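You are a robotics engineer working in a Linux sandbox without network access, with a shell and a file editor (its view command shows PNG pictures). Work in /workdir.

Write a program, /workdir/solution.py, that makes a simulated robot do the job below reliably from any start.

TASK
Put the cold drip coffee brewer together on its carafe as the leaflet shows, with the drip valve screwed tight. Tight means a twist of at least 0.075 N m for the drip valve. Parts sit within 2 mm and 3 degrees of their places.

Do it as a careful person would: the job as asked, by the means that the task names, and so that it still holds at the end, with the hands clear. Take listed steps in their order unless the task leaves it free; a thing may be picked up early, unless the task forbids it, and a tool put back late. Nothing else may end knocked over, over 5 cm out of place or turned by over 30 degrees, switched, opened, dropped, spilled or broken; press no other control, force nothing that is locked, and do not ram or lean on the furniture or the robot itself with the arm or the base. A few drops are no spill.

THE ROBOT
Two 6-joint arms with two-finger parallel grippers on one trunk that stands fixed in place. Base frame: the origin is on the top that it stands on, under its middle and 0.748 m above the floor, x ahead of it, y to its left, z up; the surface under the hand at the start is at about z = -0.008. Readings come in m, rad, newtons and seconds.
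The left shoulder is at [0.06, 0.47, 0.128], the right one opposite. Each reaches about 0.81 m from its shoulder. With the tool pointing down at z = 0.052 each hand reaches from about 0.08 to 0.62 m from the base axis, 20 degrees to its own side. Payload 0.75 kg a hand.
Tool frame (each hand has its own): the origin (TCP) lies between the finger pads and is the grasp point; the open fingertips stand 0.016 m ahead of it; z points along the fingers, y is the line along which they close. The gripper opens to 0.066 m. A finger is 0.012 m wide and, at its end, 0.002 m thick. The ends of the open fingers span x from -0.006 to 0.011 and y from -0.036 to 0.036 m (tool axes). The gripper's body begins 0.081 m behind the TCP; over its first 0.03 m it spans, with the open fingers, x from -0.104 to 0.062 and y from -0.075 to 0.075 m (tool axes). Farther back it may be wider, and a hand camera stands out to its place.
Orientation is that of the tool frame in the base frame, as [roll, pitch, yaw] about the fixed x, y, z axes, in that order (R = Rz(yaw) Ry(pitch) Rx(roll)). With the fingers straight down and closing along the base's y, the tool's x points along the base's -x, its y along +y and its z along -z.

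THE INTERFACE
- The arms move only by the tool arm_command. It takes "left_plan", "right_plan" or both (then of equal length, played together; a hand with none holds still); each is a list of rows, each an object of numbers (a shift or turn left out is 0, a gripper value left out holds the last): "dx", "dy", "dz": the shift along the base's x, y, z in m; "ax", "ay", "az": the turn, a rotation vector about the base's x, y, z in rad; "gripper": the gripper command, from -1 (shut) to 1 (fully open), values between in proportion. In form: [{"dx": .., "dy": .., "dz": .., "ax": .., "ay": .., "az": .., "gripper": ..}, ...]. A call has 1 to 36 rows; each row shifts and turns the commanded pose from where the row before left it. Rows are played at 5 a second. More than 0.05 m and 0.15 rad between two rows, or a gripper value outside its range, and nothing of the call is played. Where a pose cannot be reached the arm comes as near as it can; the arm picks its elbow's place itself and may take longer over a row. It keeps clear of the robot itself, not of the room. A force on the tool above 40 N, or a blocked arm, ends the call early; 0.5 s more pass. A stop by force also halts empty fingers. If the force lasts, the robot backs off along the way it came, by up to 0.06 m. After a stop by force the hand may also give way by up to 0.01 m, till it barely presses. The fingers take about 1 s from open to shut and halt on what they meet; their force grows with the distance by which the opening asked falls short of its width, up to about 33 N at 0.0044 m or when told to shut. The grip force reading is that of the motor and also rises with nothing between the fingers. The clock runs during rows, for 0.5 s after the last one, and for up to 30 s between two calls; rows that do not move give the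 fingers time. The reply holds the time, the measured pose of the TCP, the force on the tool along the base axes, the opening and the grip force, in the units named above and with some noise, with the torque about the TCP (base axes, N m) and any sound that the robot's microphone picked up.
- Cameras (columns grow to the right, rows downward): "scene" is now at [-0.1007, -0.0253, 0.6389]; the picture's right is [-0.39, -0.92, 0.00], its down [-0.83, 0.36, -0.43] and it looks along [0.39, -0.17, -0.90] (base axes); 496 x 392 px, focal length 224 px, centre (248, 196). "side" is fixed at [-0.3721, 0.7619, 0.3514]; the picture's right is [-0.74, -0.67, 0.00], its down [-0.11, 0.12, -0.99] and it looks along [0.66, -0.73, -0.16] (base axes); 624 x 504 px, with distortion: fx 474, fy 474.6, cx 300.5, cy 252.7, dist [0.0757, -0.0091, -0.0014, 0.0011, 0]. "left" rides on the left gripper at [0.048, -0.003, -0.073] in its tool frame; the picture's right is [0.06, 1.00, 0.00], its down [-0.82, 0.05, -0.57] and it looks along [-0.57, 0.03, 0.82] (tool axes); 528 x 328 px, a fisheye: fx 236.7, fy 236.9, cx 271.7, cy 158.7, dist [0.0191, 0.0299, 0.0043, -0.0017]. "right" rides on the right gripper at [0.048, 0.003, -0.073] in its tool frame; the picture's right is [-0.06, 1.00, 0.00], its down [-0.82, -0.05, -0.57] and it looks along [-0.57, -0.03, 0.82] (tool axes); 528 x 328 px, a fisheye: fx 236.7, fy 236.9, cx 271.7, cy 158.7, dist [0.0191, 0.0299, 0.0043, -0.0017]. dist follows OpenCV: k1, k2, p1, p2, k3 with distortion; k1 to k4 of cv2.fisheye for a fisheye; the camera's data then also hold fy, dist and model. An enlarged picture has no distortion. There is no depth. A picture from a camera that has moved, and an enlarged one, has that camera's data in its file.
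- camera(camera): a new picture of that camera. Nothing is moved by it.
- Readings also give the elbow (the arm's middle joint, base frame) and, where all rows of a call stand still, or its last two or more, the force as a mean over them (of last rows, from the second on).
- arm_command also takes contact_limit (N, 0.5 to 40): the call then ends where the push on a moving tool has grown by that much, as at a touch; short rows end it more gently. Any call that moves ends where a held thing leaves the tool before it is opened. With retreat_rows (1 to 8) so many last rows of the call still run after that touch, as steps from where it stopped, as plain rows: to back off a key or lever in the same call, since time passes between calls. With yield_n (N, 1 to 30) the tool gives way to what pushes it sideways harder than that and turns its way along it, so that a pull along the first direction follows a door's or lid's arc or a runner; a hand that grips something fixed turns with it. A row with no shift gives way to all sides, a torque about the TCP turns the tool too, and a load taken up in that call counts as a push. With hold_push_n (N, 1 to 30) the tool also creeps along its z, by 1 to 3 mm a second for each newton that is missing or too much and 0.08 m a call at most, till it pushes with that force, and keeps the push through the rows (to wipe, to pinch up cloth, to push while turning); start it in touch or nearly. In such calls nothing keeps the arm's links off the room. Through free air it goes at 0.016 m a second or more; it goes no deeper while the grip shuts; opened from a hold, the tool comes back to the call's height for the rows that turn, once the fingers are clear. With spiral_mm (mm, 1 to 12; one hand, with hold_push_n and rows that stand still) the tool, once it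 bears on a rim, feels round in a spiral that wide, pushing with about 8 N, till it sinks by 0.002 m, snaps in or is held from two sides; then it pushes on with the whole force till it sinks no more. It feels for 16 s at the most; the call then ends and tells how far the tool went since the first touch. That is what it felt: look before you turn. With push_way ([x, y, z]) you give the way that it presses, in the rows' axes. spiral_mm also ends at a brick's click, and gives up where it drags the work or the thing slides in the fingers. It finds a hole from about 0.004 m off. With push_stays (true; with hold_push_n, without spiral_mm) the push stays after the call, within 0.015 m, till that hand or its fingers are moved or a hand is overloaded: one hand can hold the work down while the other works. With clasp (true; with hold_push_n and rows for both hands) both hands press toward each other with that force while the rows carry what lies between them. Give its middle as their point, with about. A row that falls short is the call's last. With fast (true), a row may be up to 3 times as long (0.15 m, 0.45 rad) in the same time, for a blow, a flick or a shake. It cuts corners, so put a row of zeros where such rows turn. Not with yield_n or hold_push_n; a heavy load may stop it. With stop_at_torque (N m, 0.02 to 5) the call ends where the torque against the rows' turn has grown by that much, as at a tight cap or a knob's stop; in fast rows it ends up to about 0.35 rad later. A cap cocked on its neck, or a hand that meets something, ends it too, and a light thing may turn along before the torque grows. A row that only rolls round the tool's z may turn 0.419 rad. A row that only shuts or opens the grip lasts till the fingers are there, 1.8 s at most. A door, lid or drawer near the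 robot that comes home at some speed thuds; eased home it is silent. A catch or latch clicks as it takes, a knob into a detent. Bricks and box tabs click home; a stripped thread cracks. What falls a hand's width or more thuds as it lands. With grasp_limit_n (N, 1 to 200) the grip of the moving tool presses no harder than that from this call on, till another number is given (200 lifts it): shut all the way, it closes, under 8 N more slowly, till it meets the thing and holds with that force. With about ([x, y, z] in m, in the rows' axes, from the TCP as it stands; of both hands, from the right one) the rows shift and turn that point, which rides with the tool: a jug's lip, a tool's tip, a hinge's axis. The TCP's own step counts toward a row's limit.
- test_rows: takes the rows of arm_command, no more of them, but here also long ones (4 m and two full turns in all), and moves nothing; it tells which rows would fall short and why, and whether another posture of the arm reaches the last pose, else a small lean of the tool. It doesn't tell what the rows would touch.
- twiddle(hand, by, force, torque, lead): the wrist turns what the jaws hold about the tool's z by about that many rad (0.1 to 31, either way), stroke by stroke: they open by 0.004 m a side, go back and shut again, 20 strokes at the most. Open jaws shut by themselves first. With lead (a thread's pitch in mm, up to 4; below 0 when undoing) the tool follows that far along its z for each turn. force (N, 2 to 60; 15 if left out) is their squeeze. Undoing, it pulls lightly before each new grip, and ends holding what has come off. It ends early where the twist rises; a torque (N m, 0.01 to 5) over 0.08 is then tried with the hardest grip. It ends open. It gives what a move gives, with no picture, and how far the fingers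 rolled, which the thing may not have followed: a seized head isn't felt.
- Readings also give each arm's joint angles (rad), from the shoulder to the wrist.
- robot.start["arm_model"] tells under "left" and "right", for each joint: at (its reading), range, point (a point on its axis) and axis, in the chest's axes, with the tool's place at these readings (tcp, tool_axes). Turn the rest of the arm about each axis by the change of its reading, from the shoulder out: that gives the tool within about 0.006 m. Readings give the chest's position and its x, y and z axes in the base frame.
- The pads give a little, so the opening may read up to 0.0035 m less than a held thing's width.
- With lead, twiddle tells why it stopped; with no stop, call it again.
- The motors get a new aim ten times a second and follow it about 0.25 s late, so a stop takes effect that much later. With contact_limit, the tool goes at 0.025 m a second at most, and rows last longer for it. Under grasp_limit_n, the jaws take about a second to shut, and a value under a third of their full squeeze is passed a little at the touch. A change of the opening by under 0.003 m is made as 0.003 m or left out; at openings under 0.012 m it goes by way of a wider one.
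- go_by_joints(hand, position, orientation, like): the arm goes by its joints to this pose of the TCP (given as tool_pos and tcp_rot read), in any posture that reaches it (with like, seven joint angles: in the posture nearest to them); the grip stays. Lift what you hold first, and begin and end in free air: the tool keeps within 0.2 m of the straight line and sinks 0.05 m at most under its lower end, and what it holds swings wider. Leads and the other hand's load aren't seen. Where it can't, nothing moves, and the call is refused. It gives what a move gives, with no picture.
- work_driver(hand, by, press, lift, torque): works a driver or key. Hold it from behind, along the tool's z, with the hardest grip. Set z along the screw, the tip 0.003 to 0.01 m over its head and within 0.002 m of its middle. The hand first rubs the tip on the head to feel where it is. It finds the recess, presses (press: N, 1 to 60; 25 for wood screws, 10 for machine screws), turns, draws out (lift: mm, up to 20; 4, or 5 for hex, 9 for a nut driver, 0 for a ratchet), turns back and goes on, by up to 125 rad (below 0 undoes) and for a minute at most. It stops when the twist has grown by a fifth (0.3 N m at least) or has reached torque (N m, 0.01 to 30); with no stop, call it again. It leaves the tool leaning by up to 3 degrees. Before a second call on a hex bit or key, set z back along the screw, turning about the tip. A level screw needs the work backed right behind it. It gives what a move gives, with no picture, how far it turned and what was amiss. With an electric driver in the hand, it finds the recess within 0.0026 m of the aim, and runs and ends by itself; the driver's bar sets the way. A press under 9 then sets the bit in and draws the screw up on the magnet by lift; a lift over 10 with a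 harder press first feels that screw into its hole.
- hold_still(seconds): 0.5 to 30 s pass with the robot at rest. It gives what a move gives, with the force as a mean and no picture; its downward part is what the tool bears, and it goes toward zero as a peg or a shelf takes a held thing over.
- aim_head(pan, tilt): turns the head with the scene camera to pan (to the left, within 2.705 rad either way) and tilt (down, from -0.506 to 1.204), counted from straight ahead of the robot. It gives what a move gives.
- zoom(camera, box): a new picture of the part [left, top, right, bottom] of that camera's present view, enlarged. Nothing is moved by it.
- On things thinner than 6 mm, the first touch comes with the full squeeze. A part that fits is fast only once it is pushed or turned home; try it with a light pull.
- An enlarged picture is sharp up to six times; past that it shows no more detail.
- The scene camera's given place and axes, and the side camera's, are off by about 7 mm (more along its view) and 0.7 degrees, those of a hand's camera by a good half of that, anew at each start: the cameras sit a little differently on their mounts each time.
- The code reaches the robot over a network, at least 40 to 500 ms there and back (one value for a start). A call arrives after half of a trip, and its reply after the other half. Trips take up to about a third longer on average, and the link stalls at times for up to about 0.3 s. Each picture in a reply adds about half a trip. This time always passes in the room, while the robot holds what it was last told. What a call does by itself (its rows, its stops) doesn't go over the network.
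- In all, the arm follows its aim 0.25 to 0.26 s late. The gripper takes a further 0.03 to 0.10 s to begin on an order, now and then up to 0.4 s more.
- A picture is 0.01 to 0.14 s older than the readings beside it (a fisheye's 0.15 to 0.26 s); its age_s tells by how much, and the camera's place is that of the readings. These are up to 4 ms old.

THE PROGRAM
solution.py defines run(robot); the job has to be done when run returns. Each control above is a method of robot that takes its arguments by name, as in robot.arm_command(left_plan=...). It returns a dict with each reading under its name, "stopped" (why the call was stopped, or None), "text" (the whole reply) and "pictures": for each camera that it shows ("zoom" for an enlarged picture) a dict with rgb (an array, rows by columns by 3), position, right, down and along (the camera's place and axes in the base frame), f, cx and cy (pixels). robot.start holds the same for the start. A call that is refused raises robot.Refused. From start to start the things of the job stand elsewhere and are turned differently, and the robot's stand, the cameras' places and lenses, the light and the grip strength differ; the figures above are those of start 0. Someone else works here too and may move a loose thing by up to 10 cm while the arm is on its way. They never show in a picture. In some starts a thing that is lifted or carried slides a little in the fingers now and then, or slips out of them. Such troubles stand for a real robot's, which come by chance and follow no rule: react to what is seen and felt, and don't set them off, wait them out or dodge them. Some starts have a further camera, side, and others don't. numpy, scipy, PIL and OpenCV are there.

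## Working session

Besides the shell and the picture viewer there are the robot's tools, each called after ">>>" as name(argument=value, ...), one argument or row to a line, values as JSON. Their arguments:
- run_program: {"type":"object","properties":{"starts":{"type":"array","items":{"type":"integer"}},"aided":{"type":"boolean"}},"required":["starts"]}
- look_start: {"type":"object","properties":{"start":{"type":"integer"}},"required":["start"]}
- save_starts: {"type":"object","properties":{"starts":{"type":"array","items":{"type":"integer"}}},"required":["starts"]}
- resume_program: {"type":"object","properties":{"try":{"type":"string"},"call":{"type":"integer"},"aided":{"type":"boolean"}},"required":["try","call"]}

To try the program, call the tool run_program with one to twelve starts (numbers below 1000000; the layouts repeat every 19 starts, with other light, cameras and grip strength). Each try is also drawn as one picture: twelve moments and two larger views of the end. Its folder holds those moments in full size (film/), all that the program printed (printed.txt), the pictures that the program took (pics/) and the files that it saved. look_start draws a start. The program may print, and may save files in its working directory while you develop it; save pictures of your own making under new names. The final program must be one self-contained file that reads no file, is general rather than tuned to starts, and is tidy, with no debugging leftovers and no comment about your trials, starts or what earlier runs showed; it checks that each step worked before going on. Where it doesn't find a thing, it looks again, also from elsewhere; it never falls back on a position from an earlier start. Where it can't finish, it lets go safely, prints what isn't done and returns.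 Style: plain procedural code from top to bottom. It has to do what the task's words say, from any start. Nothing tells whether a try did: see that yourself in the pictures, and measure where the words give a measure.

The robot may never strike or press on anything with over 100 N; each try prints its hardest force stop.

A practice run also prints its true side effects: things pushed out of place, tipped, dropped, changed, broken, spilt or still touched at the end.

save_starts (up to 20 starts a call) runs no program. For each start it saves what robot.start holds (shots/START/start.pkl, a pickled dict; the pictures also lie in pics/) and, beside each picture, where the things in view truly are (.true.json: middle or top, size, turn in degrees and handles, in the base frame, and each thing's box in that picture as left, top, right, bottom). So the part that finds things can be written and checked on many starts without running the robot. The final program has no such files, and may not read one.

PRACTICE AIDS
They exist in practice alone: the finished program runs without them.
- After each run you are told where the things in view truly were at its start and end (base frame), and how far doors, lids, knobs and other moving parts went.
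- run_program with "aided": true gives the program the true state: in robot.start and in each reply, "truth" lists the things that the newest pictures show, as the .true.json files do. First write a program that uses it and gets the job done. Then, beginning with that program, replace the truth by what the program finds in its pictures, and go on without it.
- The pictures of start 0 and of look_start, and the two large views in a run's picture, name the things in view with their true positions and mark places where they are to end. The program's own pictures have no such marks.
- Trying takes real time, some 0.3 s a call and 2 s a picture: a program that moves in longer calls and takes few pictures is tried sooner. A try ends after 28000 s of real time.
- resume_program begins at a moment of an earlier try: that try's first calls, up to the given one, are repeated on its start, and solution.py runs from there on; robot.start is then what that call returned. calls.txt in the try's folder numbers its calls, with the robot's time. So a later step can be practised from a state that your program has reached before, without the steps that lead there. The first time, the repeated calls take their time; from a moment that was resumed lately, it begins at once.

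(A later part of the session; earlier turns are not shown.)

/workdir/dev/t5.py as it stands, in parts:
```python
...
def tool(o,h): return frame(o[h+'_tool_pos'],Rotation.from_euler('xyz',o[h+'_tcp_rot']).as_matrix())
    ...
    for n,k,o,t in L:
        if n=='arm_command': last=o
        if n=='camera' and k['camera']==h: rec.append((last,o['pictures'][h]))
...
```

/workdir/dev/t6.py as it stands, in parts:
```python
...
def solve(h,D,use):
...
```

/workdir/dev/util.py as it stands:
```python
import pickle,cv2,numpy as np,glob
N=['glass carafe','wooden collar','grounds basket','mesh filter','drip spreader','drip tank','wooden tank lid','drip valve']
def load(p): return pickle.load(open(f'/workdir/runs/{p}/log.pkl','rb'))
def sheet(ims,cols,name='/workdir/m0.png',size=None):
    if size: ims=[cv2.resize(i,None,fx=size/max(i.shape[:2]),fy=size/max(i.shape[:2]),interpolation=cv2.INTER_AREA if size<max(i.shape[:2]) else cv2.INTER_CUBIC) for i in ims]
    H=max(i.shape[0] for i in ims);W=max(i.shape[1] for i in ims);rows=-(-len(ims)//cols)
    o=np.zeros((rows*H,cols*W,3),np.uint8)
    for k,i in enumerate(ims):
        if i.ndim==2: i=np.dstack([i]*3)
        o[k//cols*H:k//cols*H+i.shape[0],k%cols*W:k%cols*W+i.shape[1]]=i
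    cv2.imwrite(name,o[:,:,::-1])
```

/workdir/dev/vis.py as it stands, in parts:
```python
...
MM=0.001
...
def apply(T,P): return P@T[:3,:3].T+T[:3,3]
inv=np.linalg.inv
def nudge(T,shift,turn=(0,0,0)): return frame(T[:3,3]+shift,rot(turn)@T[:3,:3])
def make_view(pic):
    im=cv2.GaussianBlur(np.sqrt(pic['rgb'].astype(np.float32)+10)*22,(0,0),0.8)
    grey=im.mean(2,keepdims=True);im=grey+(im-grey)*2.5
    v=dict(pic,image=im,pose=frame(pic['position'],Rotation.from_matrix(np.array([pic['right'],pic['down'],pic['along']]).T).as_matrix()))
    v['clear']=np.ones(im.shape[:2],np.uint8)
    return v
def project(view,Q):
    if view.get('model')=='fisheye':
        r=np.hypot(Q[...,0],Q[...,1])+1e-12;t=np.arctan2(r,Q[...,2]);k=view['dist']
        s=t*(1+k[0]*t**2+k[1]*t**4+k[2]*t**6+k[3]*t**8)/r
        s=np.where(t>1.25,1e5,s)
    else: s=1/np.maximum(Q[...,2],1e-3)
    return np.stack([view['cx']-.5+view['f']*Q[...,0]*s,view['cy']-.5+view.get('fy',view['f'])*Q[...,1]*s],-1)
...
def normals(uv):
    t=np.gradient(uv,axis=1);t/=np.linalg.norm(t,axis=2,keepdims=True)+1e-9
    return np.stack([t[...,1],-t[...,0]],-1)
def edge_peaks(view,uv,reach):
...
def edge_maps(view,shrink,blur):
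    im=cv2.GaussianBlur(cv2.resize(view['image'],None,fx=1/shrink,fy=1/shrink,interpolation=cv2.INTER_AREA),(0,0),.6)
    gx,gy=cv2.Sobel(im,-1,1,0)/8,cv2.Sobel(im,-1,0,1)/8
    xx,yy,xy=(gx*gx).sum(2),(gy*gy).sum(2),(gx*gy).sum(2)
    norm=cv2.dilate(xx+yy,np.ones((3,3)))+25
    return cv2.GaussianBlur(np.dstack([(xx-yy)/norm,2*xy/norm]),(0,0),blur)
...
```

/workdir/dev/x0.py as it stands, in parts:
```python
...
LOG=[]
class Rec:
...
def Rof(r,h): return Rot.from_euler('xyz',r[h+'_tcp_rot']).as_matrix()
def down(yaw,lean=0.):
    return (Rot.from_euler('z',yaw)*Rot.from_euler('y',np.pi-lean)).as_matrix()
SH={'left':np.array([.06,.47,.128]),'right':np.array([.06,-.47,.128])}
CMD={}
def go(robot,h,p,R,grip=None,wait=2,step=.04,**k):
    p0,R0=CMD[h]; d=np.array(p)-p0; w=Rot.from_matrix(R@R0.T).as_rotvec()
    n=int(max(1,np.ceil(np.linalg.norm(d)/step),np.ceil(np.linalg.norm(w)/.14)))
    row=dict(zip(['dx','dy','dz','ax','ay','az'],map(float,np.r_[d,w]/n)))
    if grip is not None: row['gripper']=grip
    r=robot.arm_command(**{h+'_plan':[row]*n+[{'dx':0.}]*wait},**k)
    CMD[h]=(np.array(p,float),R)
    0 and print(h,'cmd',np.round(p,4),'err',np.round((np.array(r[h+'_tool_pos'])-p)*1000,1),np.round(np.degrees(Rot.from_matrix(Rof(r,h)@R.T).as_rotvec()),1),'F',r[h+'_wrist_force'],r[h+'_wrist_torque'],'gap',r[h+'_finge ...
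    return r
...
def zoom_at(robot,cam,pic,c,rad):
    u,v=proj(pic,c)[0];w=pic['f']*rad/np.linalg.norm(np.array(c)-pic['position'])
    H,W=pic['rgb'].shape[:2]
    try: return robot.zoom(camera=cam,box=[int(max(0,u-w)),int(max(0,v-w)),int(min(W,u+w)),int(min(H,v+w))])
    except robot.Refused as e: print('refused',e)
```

View /workdir/m0.png

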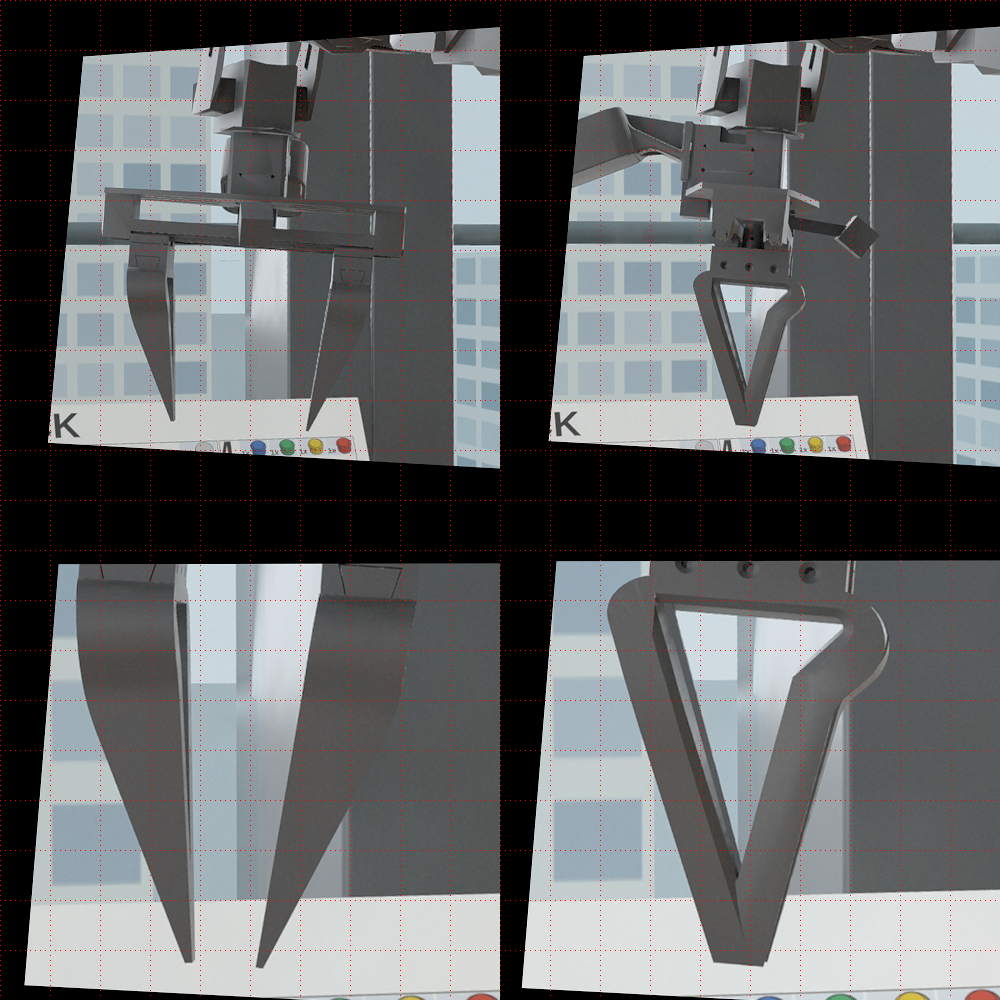

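```bash
cd /workdir/dev && python -c "
from util import *
L=load('007_start0');ims=[]
for n,k,o,t in L:
    if n=='zoom' and k['camera']!='side':
        p=o['pictures']['zoom'];im=(255*(p['rgb']/255)**.6).astype('u1');im[::50,::5]=(255,0,0);im[::5,::50]=(255,0,0);ims.append(im)
sheet([ims[5],ims[7],ims[9],ims[0],ims[2],ims[4]],3)
"
```

```text
(no output)
```

View /workdir/m0.png

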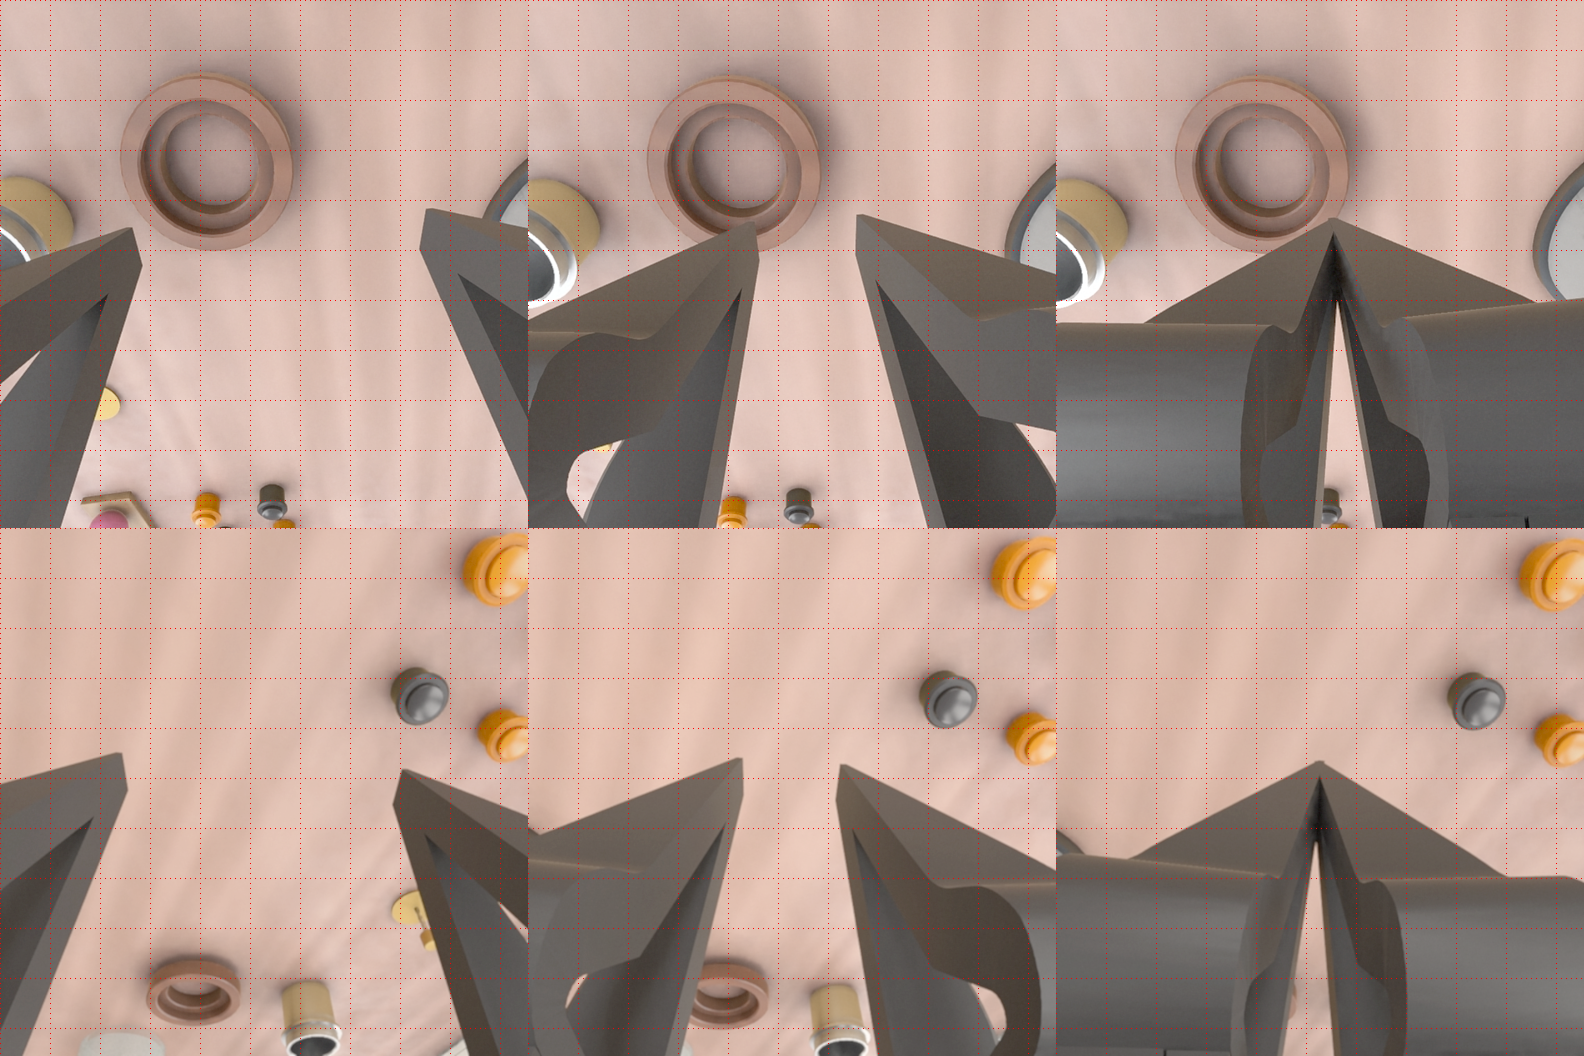

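```bash
cd /workdir/dev && cat > fing.py <<'EOF'
from t1 import *
from t5 import tool
np.set_printoptions(precision=2)
items=[]
L=load('007_start0')
for n,k,o,t in L:
    if n=='arm_command': last=o
    if n=='zoom' and k['camera']!='side':
        h=k['camera'];v=make_view(o['pictures']['zoom']);g=last[h+'_finger_gap']
        if g>.005: items.append(((0,h),v,inv(tool(last,h))@v['pose'],g))
for r in (4,6,7):
  cnt={}
  for n,k,o,t in load(f'004_start{r}'):
    if n=='arm_command': last=o
    if n=='zoom' and k['camera'] in('left','right'):
        h=k['camera'];cnt[h]=cnt.get(h,0)+1
        if cnt[h]<3:
            v=make_view(o['pictures']['zoom']);items.append(((r,h),v,inv(tool(last,h))@v['pose'],last[h+'_finger_gap']))
for s in range(19):
    o=pickle.load(open(f'../shots/{s}/start.pkl','rb'))
    for h in('left','right'):
        v=make_view(o['pictures'][h]);items.append(((s+100,h),v,inv(tool(o,h))@v['pose'],o[h+'_finger_gap']))
keys=sorted({i[0] for i in items})
def shape(p,g):
    x0,y0,x1,y1,y2,x3,x4,y4=p
    poly=np.array([(x0,y0,-14),(x1,y1,16),(x1,y2,16),(x3,y2,16),(x4,y4,-14)])*MM+[0,g/2,0]
    out=[]
    for a,b,n in((0,1,8),(2,3,3),(3,4,8)):
        t=(.08+.84*(np.arange(n*4)+.5)/(4*n)).reshape(n,4,1);P=poly[a]+(poly[b]-poly[a])*t;out+=[P,P*[1,-1,1]]
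    return np.concatenate(out)
p=np.array([14,13,5,1.5,0,-5,-14,2.4]);E={k:np.zeros(6) for k in keys}
def uvs(it,p,e):
    k,v,M,g=it;return project(v,apply(inv(nudge(M,e[:3],e[3:])),shape(p,g)))
for it in items:
    k,v,M,g=it
    if E[k].any(): continue
    sh=2 if v['f']<300 else 4
    G=np.mgrid[-12:13,-12:13,-14:15:2].reshape(3,-1).T*.001;P=apply(inv(M),shape(p,g));nr=normals(project(v,P))[:,0]
    at=(project(v,P.mean(1)[None]-(G@M[:3,:3])[:,None])+.5)/sh-.5;m=cv2.remap(edge_maps(v,sh,1.),at.astype('f4'),None,cv2.INTER_LINEAR)
    E[k][:3]=G[(m[...,0]*(nr[:,0]**2-nr[:,1]**2)+m[...,1]*2*nr[:,0]*nr[:,1]).mean(1).argmax()]+1e-6
for w in (4,3,3,2,2,1.5,1.5,1,1,1):
    n=8+6*len(keys);H=np.diag(np.r_[[1/25]*8,np.tile([.004**-2]*3+[.005**-2]*3,len(keys))]);b=-H@np.r_[p*0,np.concatenate([E[k] for k in keys])];rs=[]
    for it in items:
        k=it[0];e=E[k];uv=uvs(it,p,e);nr=normals(uv);Hh,W=it[1]['clear'].shape;ok=((uv>3)&(uv<(W-4,Hh-4))).all((1,2))
        J=np.zeros((len(uv),n));i=8+6*keys.index(k)
        for j in range(8): J[:,j]=((uvs(it,p+np.eye(8)[j]*.01,e)-uv)*nr).sum(2).mean(1)*100
        for j in range(6): J[:,i+j]=((uvs(it,p,e+np.eye(6)[j]*1e-5)-uv)*nr).sum(2).mean(1)*1e5
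        o,s=edge_peaks(it[1],uv,np.ceil(3*w+1));ww=s*np.exp(-.5*(o/w)**2);tot=ww.sum(1)+1e-9;aim=(ww*o).sum(1)/tot;tr=tot/(tot+.3)*ok/w**2*4
        H+=J.T@(J*tr[:,None]);b+=J.T@(tr*aim);rs.append(np.sqrt((tr*aim**2).sum()/(tr.sum()+1e-9)))
    d=np.linalg.solve(H,b);p=p+d[:8]
    for j,k in enumerate(keys): E[k]+=d[8+6*j:14+6*j]
    print(w,p,np.mean(rs),np.max(rs))
for k in keys[:8]+[k for k in keys if k[0] in(100,104,106,107)]: print(k,E[k]*1000)
A=np.array([E[k] for k in keys if k[0]>=100])*1000;print(A.mean(0),A.std(0),abs(A).max(0));print(np.array(rs))
print(items[0][2]*1000,items[4][2]*1000,items[-1][2]*1000)
EOF
python fing.py
```

```text
4 [ 16.75  13.63   8.15   4.27  -0.02  -1.1  -11.75   3.05] 1.2092401981085614 2.329491909779233
3 [ 16.64  13.28   8.36   4.87  -0.09  -0.6  -11.48   3.06] 0.7715872457071214 1.7109872643960917
3 [ 16.39  13.59   8.46   4.86  -0.13  -0.41 -11.49   3.07] 0.6062128879461336 1.3987472594546904
2 [ 15.96  14.37   8.79   4.11  -0.11  -0.32 -11.31   3.02] 0.4952842886275527 1.699249614015807
2 [ 15.8   14.61   8.96   3.76  -0.11  -0.27 -11.28   3.02] 0.4154825881805068 1.4197024258728654
1.5 [ 15.58  15.05   9.14   3.31  -0.1   -0.23 -11.28   3.02] 0.3565151022847735 1.523698522428451
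1.5 [ 15.51  15.19   9.19   3.19  -0.1   -0.22 -11.28   3.02] 0.33560959554856395 1.6895283182112875
1 [ 15.41  15.37   9.24   2.95  -0.08  -0.22 -11.25   3.  ] 0.3139837274984494 1.360759850416144
1 [ 15.4   15.42   9.22   2.97  -0.09  -0.21 -11.28   3.01] 0.27822817877841344 1.1982628686399828
1 [ 15.38  15.47   9.25   2.87  -0.09  -0.22 -11.28   3.02] 0.27571941151703666 1.1673688001722455
(0, 'left') [ 4.95 -1.44 -3.3  -6.39 -5.97 -7.36]
(0, 'right') [-0.55 -2.71 -1.02 -2.79 -2.37 -0.95]
(4, 'left') [ -8.62 -12.74  -6.43   2.11  -1.67   0.65]
(4, 'right') [  9.81 -12.04 -14.39   1.8   -3.09   0.34]
(6, 'left') [ -0.9  -10.66 -13.65   5.09  -0.91  -0.99]
(6, 'right') [  9.77  -7.28 -12.46   0.62   1.21   1.21]
(7, 'left') [  3.56  11.87 -14.73  -6.44   1.57   4.32]
(7, 'right') [ 10.47  10.36 -15.57  -1.05   0.7   -1.96]
(100, 'left') [ 4.6  -0.38 -3.23  0.4  -2.44 -2.53]
(100, 'right') [-0.99 -2.17 -1.02 -1.26 -1.2   5.27]
(104, 'left') [-5.81 -1.91 -4.51 -3.37 -2.    5.2 ]
(104, 'right') [ 4.29  2.57 -0.49  1.08  1.28 -1.03]
(106, 'left') [-3.45 -0.89 -1.71  3.09 -1.19 -6.74]
(106, 'right') [ 3.43  1.6  -2.61  2.06  0.81 -0.15]
(107, 'left') [-4.39  3.39 -2.52  1.2   0.28 -1.06]
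(107, 'right') [-6.82 -1.35 10.11 -1.24  2.46  5.68]
[-0.75 -1.32  0.52  0.46  0.14 -0.19] [3.33 2.82 3.71 2.28 1.71 3.92] [ 7.48  7.8  10.11  6.42  3.9  10.09]
[0.23 0.32 0.37 0.26 0.61 1.04 0.37 0.47 1.13 0.44 0.   0.54 1.17 0.4  0.55 0.74 0.61 0.33 0.64 0.4  0.37 0.12 0.41 0.16 0.17 0.11 0.08 0.23 0.09 0.14 0.17 0.1  0.08 0.21 0.12 0.09 0.06 0.1  0.08
 0.16 0.06 0.09 0.09 0.21 0.08 0.21 0.13 0.08 0.2  0.22 0.12 0.23 0.08 0.1  0.13 0.07 0.11 0.1 ]
[[  58.57 -817.48 -572.97   47.68]
 [ 998.28   48.4    33.     -1.04]
 [   0.75 -573.92  818.91  -72.62]
 [   0.      0.      0.   1000.  ]] [[ -61.79 -816.64 -573.83   48.09]
 [ 998.09  -51.68  -33.92    2.48]
 [  -1.96 -574.83  818.27  -72.98]
 [   0.      0.      0.   1000.  ]] [[ -62.01 -815.95 -574.78   48.51]
 [ 998.08  -50.7   -35.7     2.6 ]
 [  -0.01 -575.89  817.53  -72.98]
 [   0.      0.      0.   1000.  ]]
```

```bash
cd /workdir/dev && python - <<'EOF'
import json,glob,numpy as np
from util import N
for s in range(19):
    T={}
    for f in glob.glob(f'../shots/{s}/pics/*.true.json')+glob.glob(f'../shots/{s}/*.true.json'):
        d=json.load(open(f));d=d if isinstance(d,list) else d.get('things',d)
        for t in d: T[t['name']]=t
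    json.dump(T,open(f'truth{s}.json','w'))
    print(s,' '.join('%s %.2f/%.2f%s'%(n.split()[-1][:4],np.hypot(T[n]['centre'][0]-.06,T[n]['centre'][1]+.47),np.hypot(T[n]['centre'][0]-.06,T[n]['centre'][1]-.47),'' if abs(T[n].get('tilt',0))<1.5 else ' T%.0f'%T[n]['tilt']) for n in N if n in T), [round(T[n]['foot_top_z'][0]-T['glass carafe']['foot_top_z'][0],3) for n in N if n in T and abs(T[n]['foot_top_z'][0]-T['glass carafe']['foot_top_z'][0])>.0015 and n!='drip valve'])
print([t for n,t in T.items() if 'leaflet' in n])
EOF
```

```text
0 cara 0.25/0.70 coll 0.39/0.58 bask 0.44/0.61 filt 0.58/0.51 spre 0.61/0.60 tank 0.32/0.79 lid 0.17/0.85 valv 0.29/0.95 []
1 cara 0.32/0.76 coll 0.41/0.59 bask 0.44/0.69 filt 0.60/0.53 spre 0.52/0.63 tank 0.28/0.70 lid 0.31/0.63 valv 0.21/0.96 []
2 cara 0.53/0.61 coll 0.59/0.43 bask 0.67/0.55 filt 0.71/0.26 spre 0.72/0.40 tank 0.45/0.77 lid 0.39/0.56 valv 0.31/0.73 []
3 cara 0.58/0.52 coll 0.57/0.37 bask 0.43/0.59 filt 0.68/0.31 spre 0.46/0.49 tank 0.38/0.87 lid 0.39/0.69 valv 0.26/0.81 []
4 cara 0.44/0.56 coll 0.24/0.73 bask 0.54/0.42 filt 0.59/0.57 spre 0.56/0.46 tank 0.48/0.63 lid 0.39/0.83 valv 0.30/0.77 []
5 cara 0.33/0.81 coll 0.62/0.38 bask 0.51/0.48 filt 0.72/0.27 spre 0.48/0.59 tank 0.64/0.57 lid 0.33/0.63 valv 0.24/0.75 []
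6 cara 0.50/0.54 coll 0.68/0.50 bask 0.53/0.60 filt 0.53/0.44 spre 0.64/0.35 tank 0.41/0.68 lid 0.35/0.64 valv 0.41/0.82 []
7 cara 0.63/0.46 coll 0.39/0.66 bask 0.48/0.73 filt 0.49/0.54 spre 0.54/0.61 tank 0.41/0.81 lid 0.40/0.55 valv 0.33/0.78 []
8 cara 0.31/0.63 coll 0.49/0.46 bask 0.48/0.54 filt 0.57/0.49 spre 0.64/0.44 tank 0.37/0.68 lid 0.45/0.73 valv 0.29/0.85 []
9 cara 0.39/0.59 coll 0.24/0.73 bask 0.56/0.51 filt 0.49/0.66 spre 0.71/0.50 tank 0.38/0.76 lid 0.56/0.59 valv 0.34/0.89 []
10 cara 0.57/0.60 coll 0.69/0.39 bask 0.43/0.60 filt 0.68/0.52 spre 0.54/0.49 tank 0.46/0.66 lid 0.34/0.62 valv 0.22/0.77 []
11 cara 0.54/0.42 coll 0.49/0.63 bask 0.57/0.53 filt 0.70/0.44 spre 0.66/0.31 tank 0.43/0.56 lid 0.38/0.73 valv 0.22/0.79 []
12 cara 0.23/0.72 coll 0.49/0.50 bask 0.55/0.60 filt 0.59/0.39 spre 0.50/0.70 tank 0.35/0.77 lid 0.40/0.65 valv 0.23/0.87 []
13 cara 0.48/0.66 coll 0.35/0.66 bask 0.51/0.53 filt 0.57/0.43 spre 0.47/0.50 tank 0.34/0.86 lid 0.37/0.58 valv 0.19/0.79 []
14 cara 0.34/0.72 coll 0.63/0.34 bask 0.47/0.59 filt 0.64/0.58 spre 0.37/0.60 tank 0.49/0.48 lid 0.42/0.77 valv 0.14/0.86 []
15 cara 0.39/0.59 coll 0.53/0.48 bask 0.48/0.61 filt 0.71/0.33 spre 0.72/0.49 tank 0.46/0.74 lid 0.61/0.59 valv 0.25/0.78 []
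16 cara 0.49/0.65 coll 0.61/0.47 bask 0.71/0.51 filt 0.65/0.59 spre 0.58/0.41 tank 0.34/0.65 lid 0.44/0.51 valv 0.33/0.80 []
17 cara 0.52/0.51 coll 0.64/0.32 bask 0.67/0.47 filt 0.74/0.53 spre 0.58/0.59 tank 0.35/0.70 lid 0.50/0.66 valv 0.41/0.76 []
18 cara 0.30/0.70 coll 0.58/0.37 bask 0.47/0.49 filt 0.59/0.52 spre 0.59/0.44 tank 0.49/0.63 lid 0.45/0.81 valv 0.39/0.75 []
[{'name': 'brewer leaflet', 'centre': [0.621, -0.084, 0.123], 'size': [0.42, 0.193, 0.265], 'yaw': -92.0, 'tilt': 0, 'foot_top_z': [-0.01, 0.256], 'box': [57, 183, 322, 381]}, {'name': 'tea set leaflet', 'centre': [0.452, -0.581, 0.123], 'size': [0.42, 0.193, 0.265], 'yaw': -91.0, 'tilt': 0, 'foot_top_z': [-0.01, 0.256], 'box': [-18, 83, 60, 166]}]
```

```bash
cd /workdir/dev && sed -i 's/^for r in (4,6,7):/for r in ():/; s/^p=np.array(.*);E=/p=np.array([15.4,15.5,9.2,2.5,0,-.2,-11.3,3]);E=/; s/for w in (4,3,3,2,2,1.5,1.5,1,1,1):/for w in (3,2,2,1.5,1.5,1.5,1.5,1,1,1,1,1,1):/' fing.py && cat >> fing.py <<'EOF'
ims=[]
for it in items[0:8:2]+items[8:12]+items[22:24]:
    im=(255*(it[1]['rgb']/255)**.6).astype('u1')
    for q in uvs(it,p,E[it[0]]).reshape(-1,2)[::2]: cv2.circle(im,tuple(int(c) for c in np.round(q*16)),12,(0,255,0),-1,cv2.LINE_AA,4)
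    ims.append(im)
sheet(ims[:3]+ims[4:6]+ims[-1:],3)
EOF
python fing.py | tail -32 | head -20
```

```text
1 [ 15.96  15.5    9.81   2.98  -0.07   0.36 -10.63   3.  ] 0.19429192039955384 1.0438827272186397
1 [ 15.94  15.55   9.81   2.97  -0.07   0.36 -10.63   3.  ] 0.19285258186450469 1.037575218517861
1 [ 15.92  15.6    9.81   2.98  -0.07   0.36 -10.64   3.  ] 0.1936488197073282 1.0379644619513317
(0, 'left') [ 5.56 -1.46 -3.34 -6.51 -5.84 -7.42]
(0, 'right') [ 0.16 -2.68 -1.01 -2.92 -3.25 -0.18]
(100, 'left') [ 5.19 -0.38 -3.25  0.28 -2.33 -2.5 ]
(100, 'right') [-0.38 -2.18 -1.07 -1.35 -1.21  5.19]
(101, 'left') [-0.94 -3.74  8.55 -1.75  0.02  2.19]
(101, 'right') [-2.78  1.15  4.38 -1.89 -1.95  2.99]
(102, 'left') [ 1.85 -6.04  0.37 -1.6   2.53  5.53]
(102, 'right') [-0.17 -1.71  2.65 -0.09  2.54  1.07]
(100, 'left') [ 5.19 -0.38 -3.25  0.28 -2.33 -2.5 ]
(100, 'right') [-0.38 -2.18 -1.07 -1.35 -1.21  5.19]
(104, 'left') [-5.22 -1.9  -4.57 -3.25 -1.83  5.19]
(104, 'right') [ 4.89  2.58 -0.54  1.09  1.4  -1.03]
(106, 'left') [-2.85 -0.89 -1.76  3.03 -1.11 -6.72]
(106, 'right') [ 4.04  1.6  -2.68  2.15  0.85 -0.19]
(107, 'left') [-3.8   3.39 -2.58  1.1   0.43 -1.06]
(107, 'right') [-6.22 -1.36 10.07 -1.3   2.53  5.61]
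[-0.15 -1.31  0.47  0.46  0.23 -0.17] [3.33 2.81 3.71 2.31 1.7  3.9 ] [ 6.89  7.77 10.07  6.61  3.85 10.02]
```

View /workdir/m0.png

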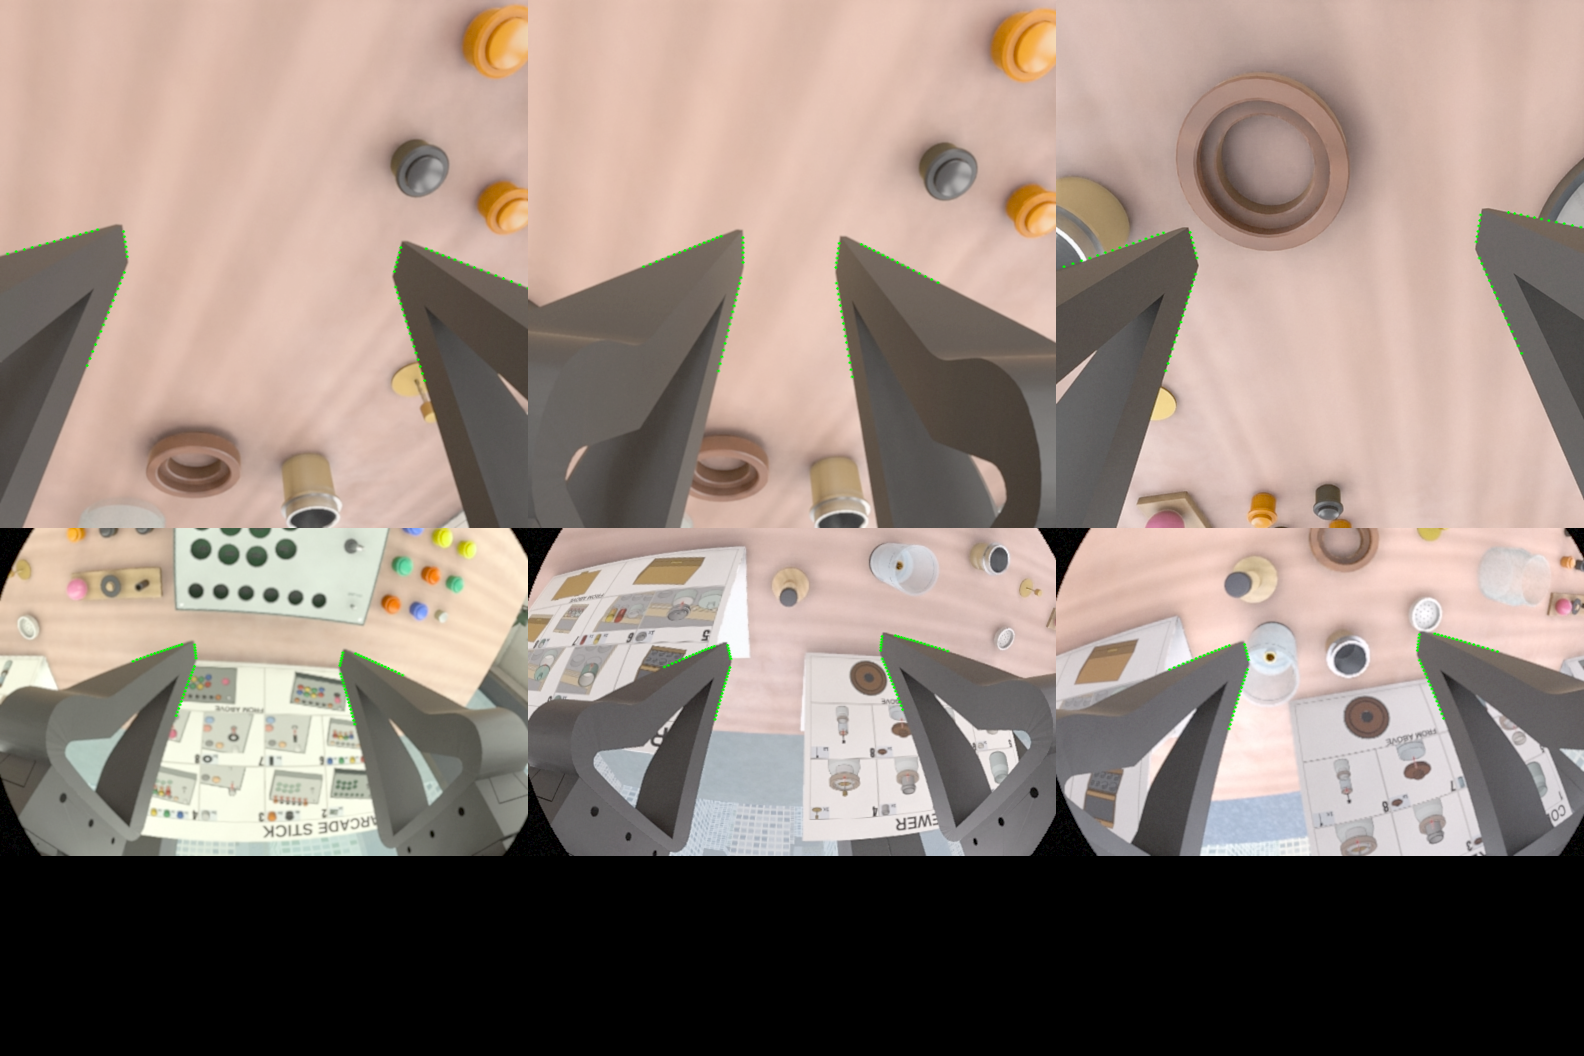

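```bash
cd /workdir && cat dev/x0.py - > solution.py <<'EOF'
def run(robot):
    robot=Rec(robot);s=robot.start
    for h in SH: CMD[h]=(np.array(s[h+'_tool_pos']),Rof(s,h))
    T={t['name'].split()[-1]:np.array(t['centre']) for t in s['truth']}
    h='right';c=T['carafe'];R=down(np.pi/2)
    def show(r,t=''):
        p,R=CMD[h];print(t,np.round((np.array(r[h+'_tool_pos'])-p)*1000,1),np.round(np.degrees(Rot.from_matrix(Rof(r,h)@R.T).as_rotvec()),1),r[h+'_wrist_force'],r[h+'_finger_gap'],r[h+'_gripper_force'],r['stopped'])
    def z(): robot.zoom(camera=h,box=[150,0,390,150])
    try:
        p=np.array([c[0]+.034,c[1],.14])
        go(robot,h,p+[0,0,.1],R);go(robot,h,p,R);z();p[2]=.07;go(robot,h,p,R);z()
        show(robot.arm_command(right_plan=[{'gripper':-1}]),'shut');z()
        show(go(robot,h,p+[0,0,.05],R),'lift');z();zoom_at(robot,'side',s['pictures']['side'],p+[-.03,0,.02],.08)
        p[0]-=.09
        show(go(robot,h,p+[0,0,.05],R),'move');z()
        r=go(robot,h,p-[0,0,.03],R,contact_limit=15);show(r,'down');print(r['text'][-300:])
        show(robot.arm_command(right_plan=[{'dx':0}]*2),'still')
        show(robot.arm_command(right_plan=[{'gripper':0}]),'open')
        show(go(robot,h,p+[0,0,.1],R),'up');show(go(robot,h,p+[0,0,.07],R),'down')
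        print(s['arm_model']['right'])
    finally: pickle.dump(LOG,open('log.pkl','wb'))
EOF
```

```text
(no output)
```

>>> run_program(
  starts=[0],
  aided=true,
)

```text
start 0: the program ran to its end; ended at 27 s after 17 calls; force stops 0; side effects: none; picture: runs/008_start0/film.png
truly, at the start (base frame, m): glass carafe middle [0.133, -0.227, 0.034], turned -19.0 degrees; wooden collar middle [0.184, -0.097, 0.003], turned 153.0 degrees; grounds basket middle [0.292, -0.099, 0.018], turned 164.0 degrees; mesh filter middle [0.335, 0.04, 0.012], turned 157.0 degrees; drip spreader middle [0.444, 0.006, 0.0], turned -74.0 degrees; drip tank middle [0.319, -0.276, 0.045], turned -141.0 degrees; wooden tank lid middle [0.191, -0.365, 0.005], turned 86.0 degrees; drip valve middle [0.352, -0.43, 0.047], turned 57.0 degrees; arcade stick case middle [0.361, 0.508, 0.037], turned -96.0 degrees; valve stand middle [0.353, -0.431, 0.014], turned -123.0 degrees; shaft sleeve middle [0.405, 0.297, 0.014], turned 84.0 degrees; arcade stick leaflet middle [0.663, 0.477, 0.125], turned -96.0 degrees; small black button middle [0.317, 0.312, 0.004], turned 84.0 degrees; small black button middle [0.256, 0.318, 0.004], turned 84.0 degrees; dust washer middle [0.399, 0.24, 0.013], turned 84.0 degrees; tea set leaflet middle [0.36, -0.713, 0.125], turned -96.0 degrees
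truly, at the end (base frame, m): glass carafe middle [0.035, -0.235, 0.034], turned -9.0 degrees; wooden collar middle [0.184, -0.097, 0.003], turned 153.0 degrees; grounds basket middle [0.292, -0.099, 0.018], turned 164.0 degrees; mesh filter middle [0.335, 0.04, 0.012], turned 157.0 degrees; drip spreader middle [0.444, 0.006, 0.0], turned -74.0 degrees; drip tank middle [0.319, -0.276, 0.045], turned -141.0 degrees; wooden tank lid middle [0.191, -0.365, 0.005], turned 86.0 degrees; drip valve middle [0.352, -0.43, 0.047], turned 57.0 degrees; arcade stick case middle [0.361, 0.508, 0.037], turned -96.0 degrees; shaft sleeve middle [0.405, 0.297, 0.014], turned 84.0 degrees; arcade stick leaflet middle [0.663, 0.477, 0.125], turned -96.0 degrees; small black button middle [0.317, 0.312, 0.004], turned 84.0 degrees; small black button middle [0.256, 0.318, 0.004], turned 84.0 degrees; dust washer middle [0.399, 0.24, 0.013], turned 84.0 degrees; small black button middle [0.311, 0.251, 0.004], turned 84.0 degrees; peg board middle [0.399, 0.238, 0.004], turned -96.0 degrees
shut [-0.8 -0.9  2.6] [ 0.6 -0.1 -0. ] [1.7, 2.1, 5.3] 0.0047 32.5 None
lift [-2.7 -4.8 -7.7] [-1.2  0.7 -0. ] [1.3, 1.0, -11.5] 0.0038 33.2 None
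move [-0.4  0.1 -3.3] [-0.7  0.2  0.3] [2.4, 11.7, -3.4] 0.0038 32.3 None
down [-1.2  0.4 32.5] [ 0.7 -0.1  0.3] [0.9, 1.6, -1.5] 0.0038 33.1 stopped in row 2 (right hand): the force on the tool changed by as much as was asked; the commanded pose now lies on the row's line, as far along as the tool got
67]
chest position: [0.0001, -0.0, 0.1278]
chest axes: [[1.0, 0.0, 0.0], [0.0, 1.0, 0.0], [0.0, 0.0, 1.0]]
head pan, tilt: [-0.403, 1.129]
stopped in row 2 (right hand): the force on the tool changed by as much as was asked; the commanded pose now lies on the row's line, as far along as the tool got
still [-1.7 -0.9 32.5] [ 0.3 -0.1  0.3] [1.9, -2.0, -0.9] 0.0036 32.4 None
open [-2.3 -1.3 32.4] [0.2 0.1 0.2] [1.0, -3.2, -1.1] 0.0327 0.0 None
up [-1.7 -0.6 27.5] [-1.   0.2  0.2] [1.0, 2.2, -7.2] 0.0327 0.0 None
down [-1.9 -0.1 34.5] [-0.   0.1  0.1] [-1.0, 4.8, 4.8] 0.0327 0.1 None
{'at': [0.20281, -0.22759, 0.0, 1.58668, -0.00192, 1.79333, 0.20054], 'range': [[-3.05433, 3.05433], [-1.81514, 1.22173], [0.0, 0.0], [0.03491, 3.10669], [-3.05433, 3.05433], [-1.8326, 2.19911], [-3.05433, 3.05433]], 'point': [[0.06, -0.47, -0.048], [0.06, -0.47, 0.0], [0.06, -0.47, 0.0], [0.0505, -0.4719, 0.3057], [0.2421, -0.4325, 0.3478], [0.3378, -0.4128, 0.3688], [0.3368, -0.4133, 0.264]], 'axis': [[0.0, 0.0, 1.0], [-0.2015, 0.9795, 0.0], [0.0, 0.0, 0.0], [-0.2015, 0.9795, 0.0], [0.9576, 0.197, 0.2101], [-0.2011, 0.9796, -0.0018], [-0.0102, -0.004, -0.9999]], 'slides': [False, False, False, False, False, False, False], 'tcp': [0.3359, -0.4136, 0.169], 'tool_axes': [[-1.0, -0.0011, 0.0094], [-0.0011, 1.0, -0.0039], [-0.0094, -0.004, -0.9999]]}
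```

```bash
cd /workdir/dev && python -c "
from util import *
L=load('008_start0')
sheet([o['pictures']['zoom']['rgb'] for n,k,o,t in L if n=='zoom'],3,size=480)
"
```

```text
(no output)
```

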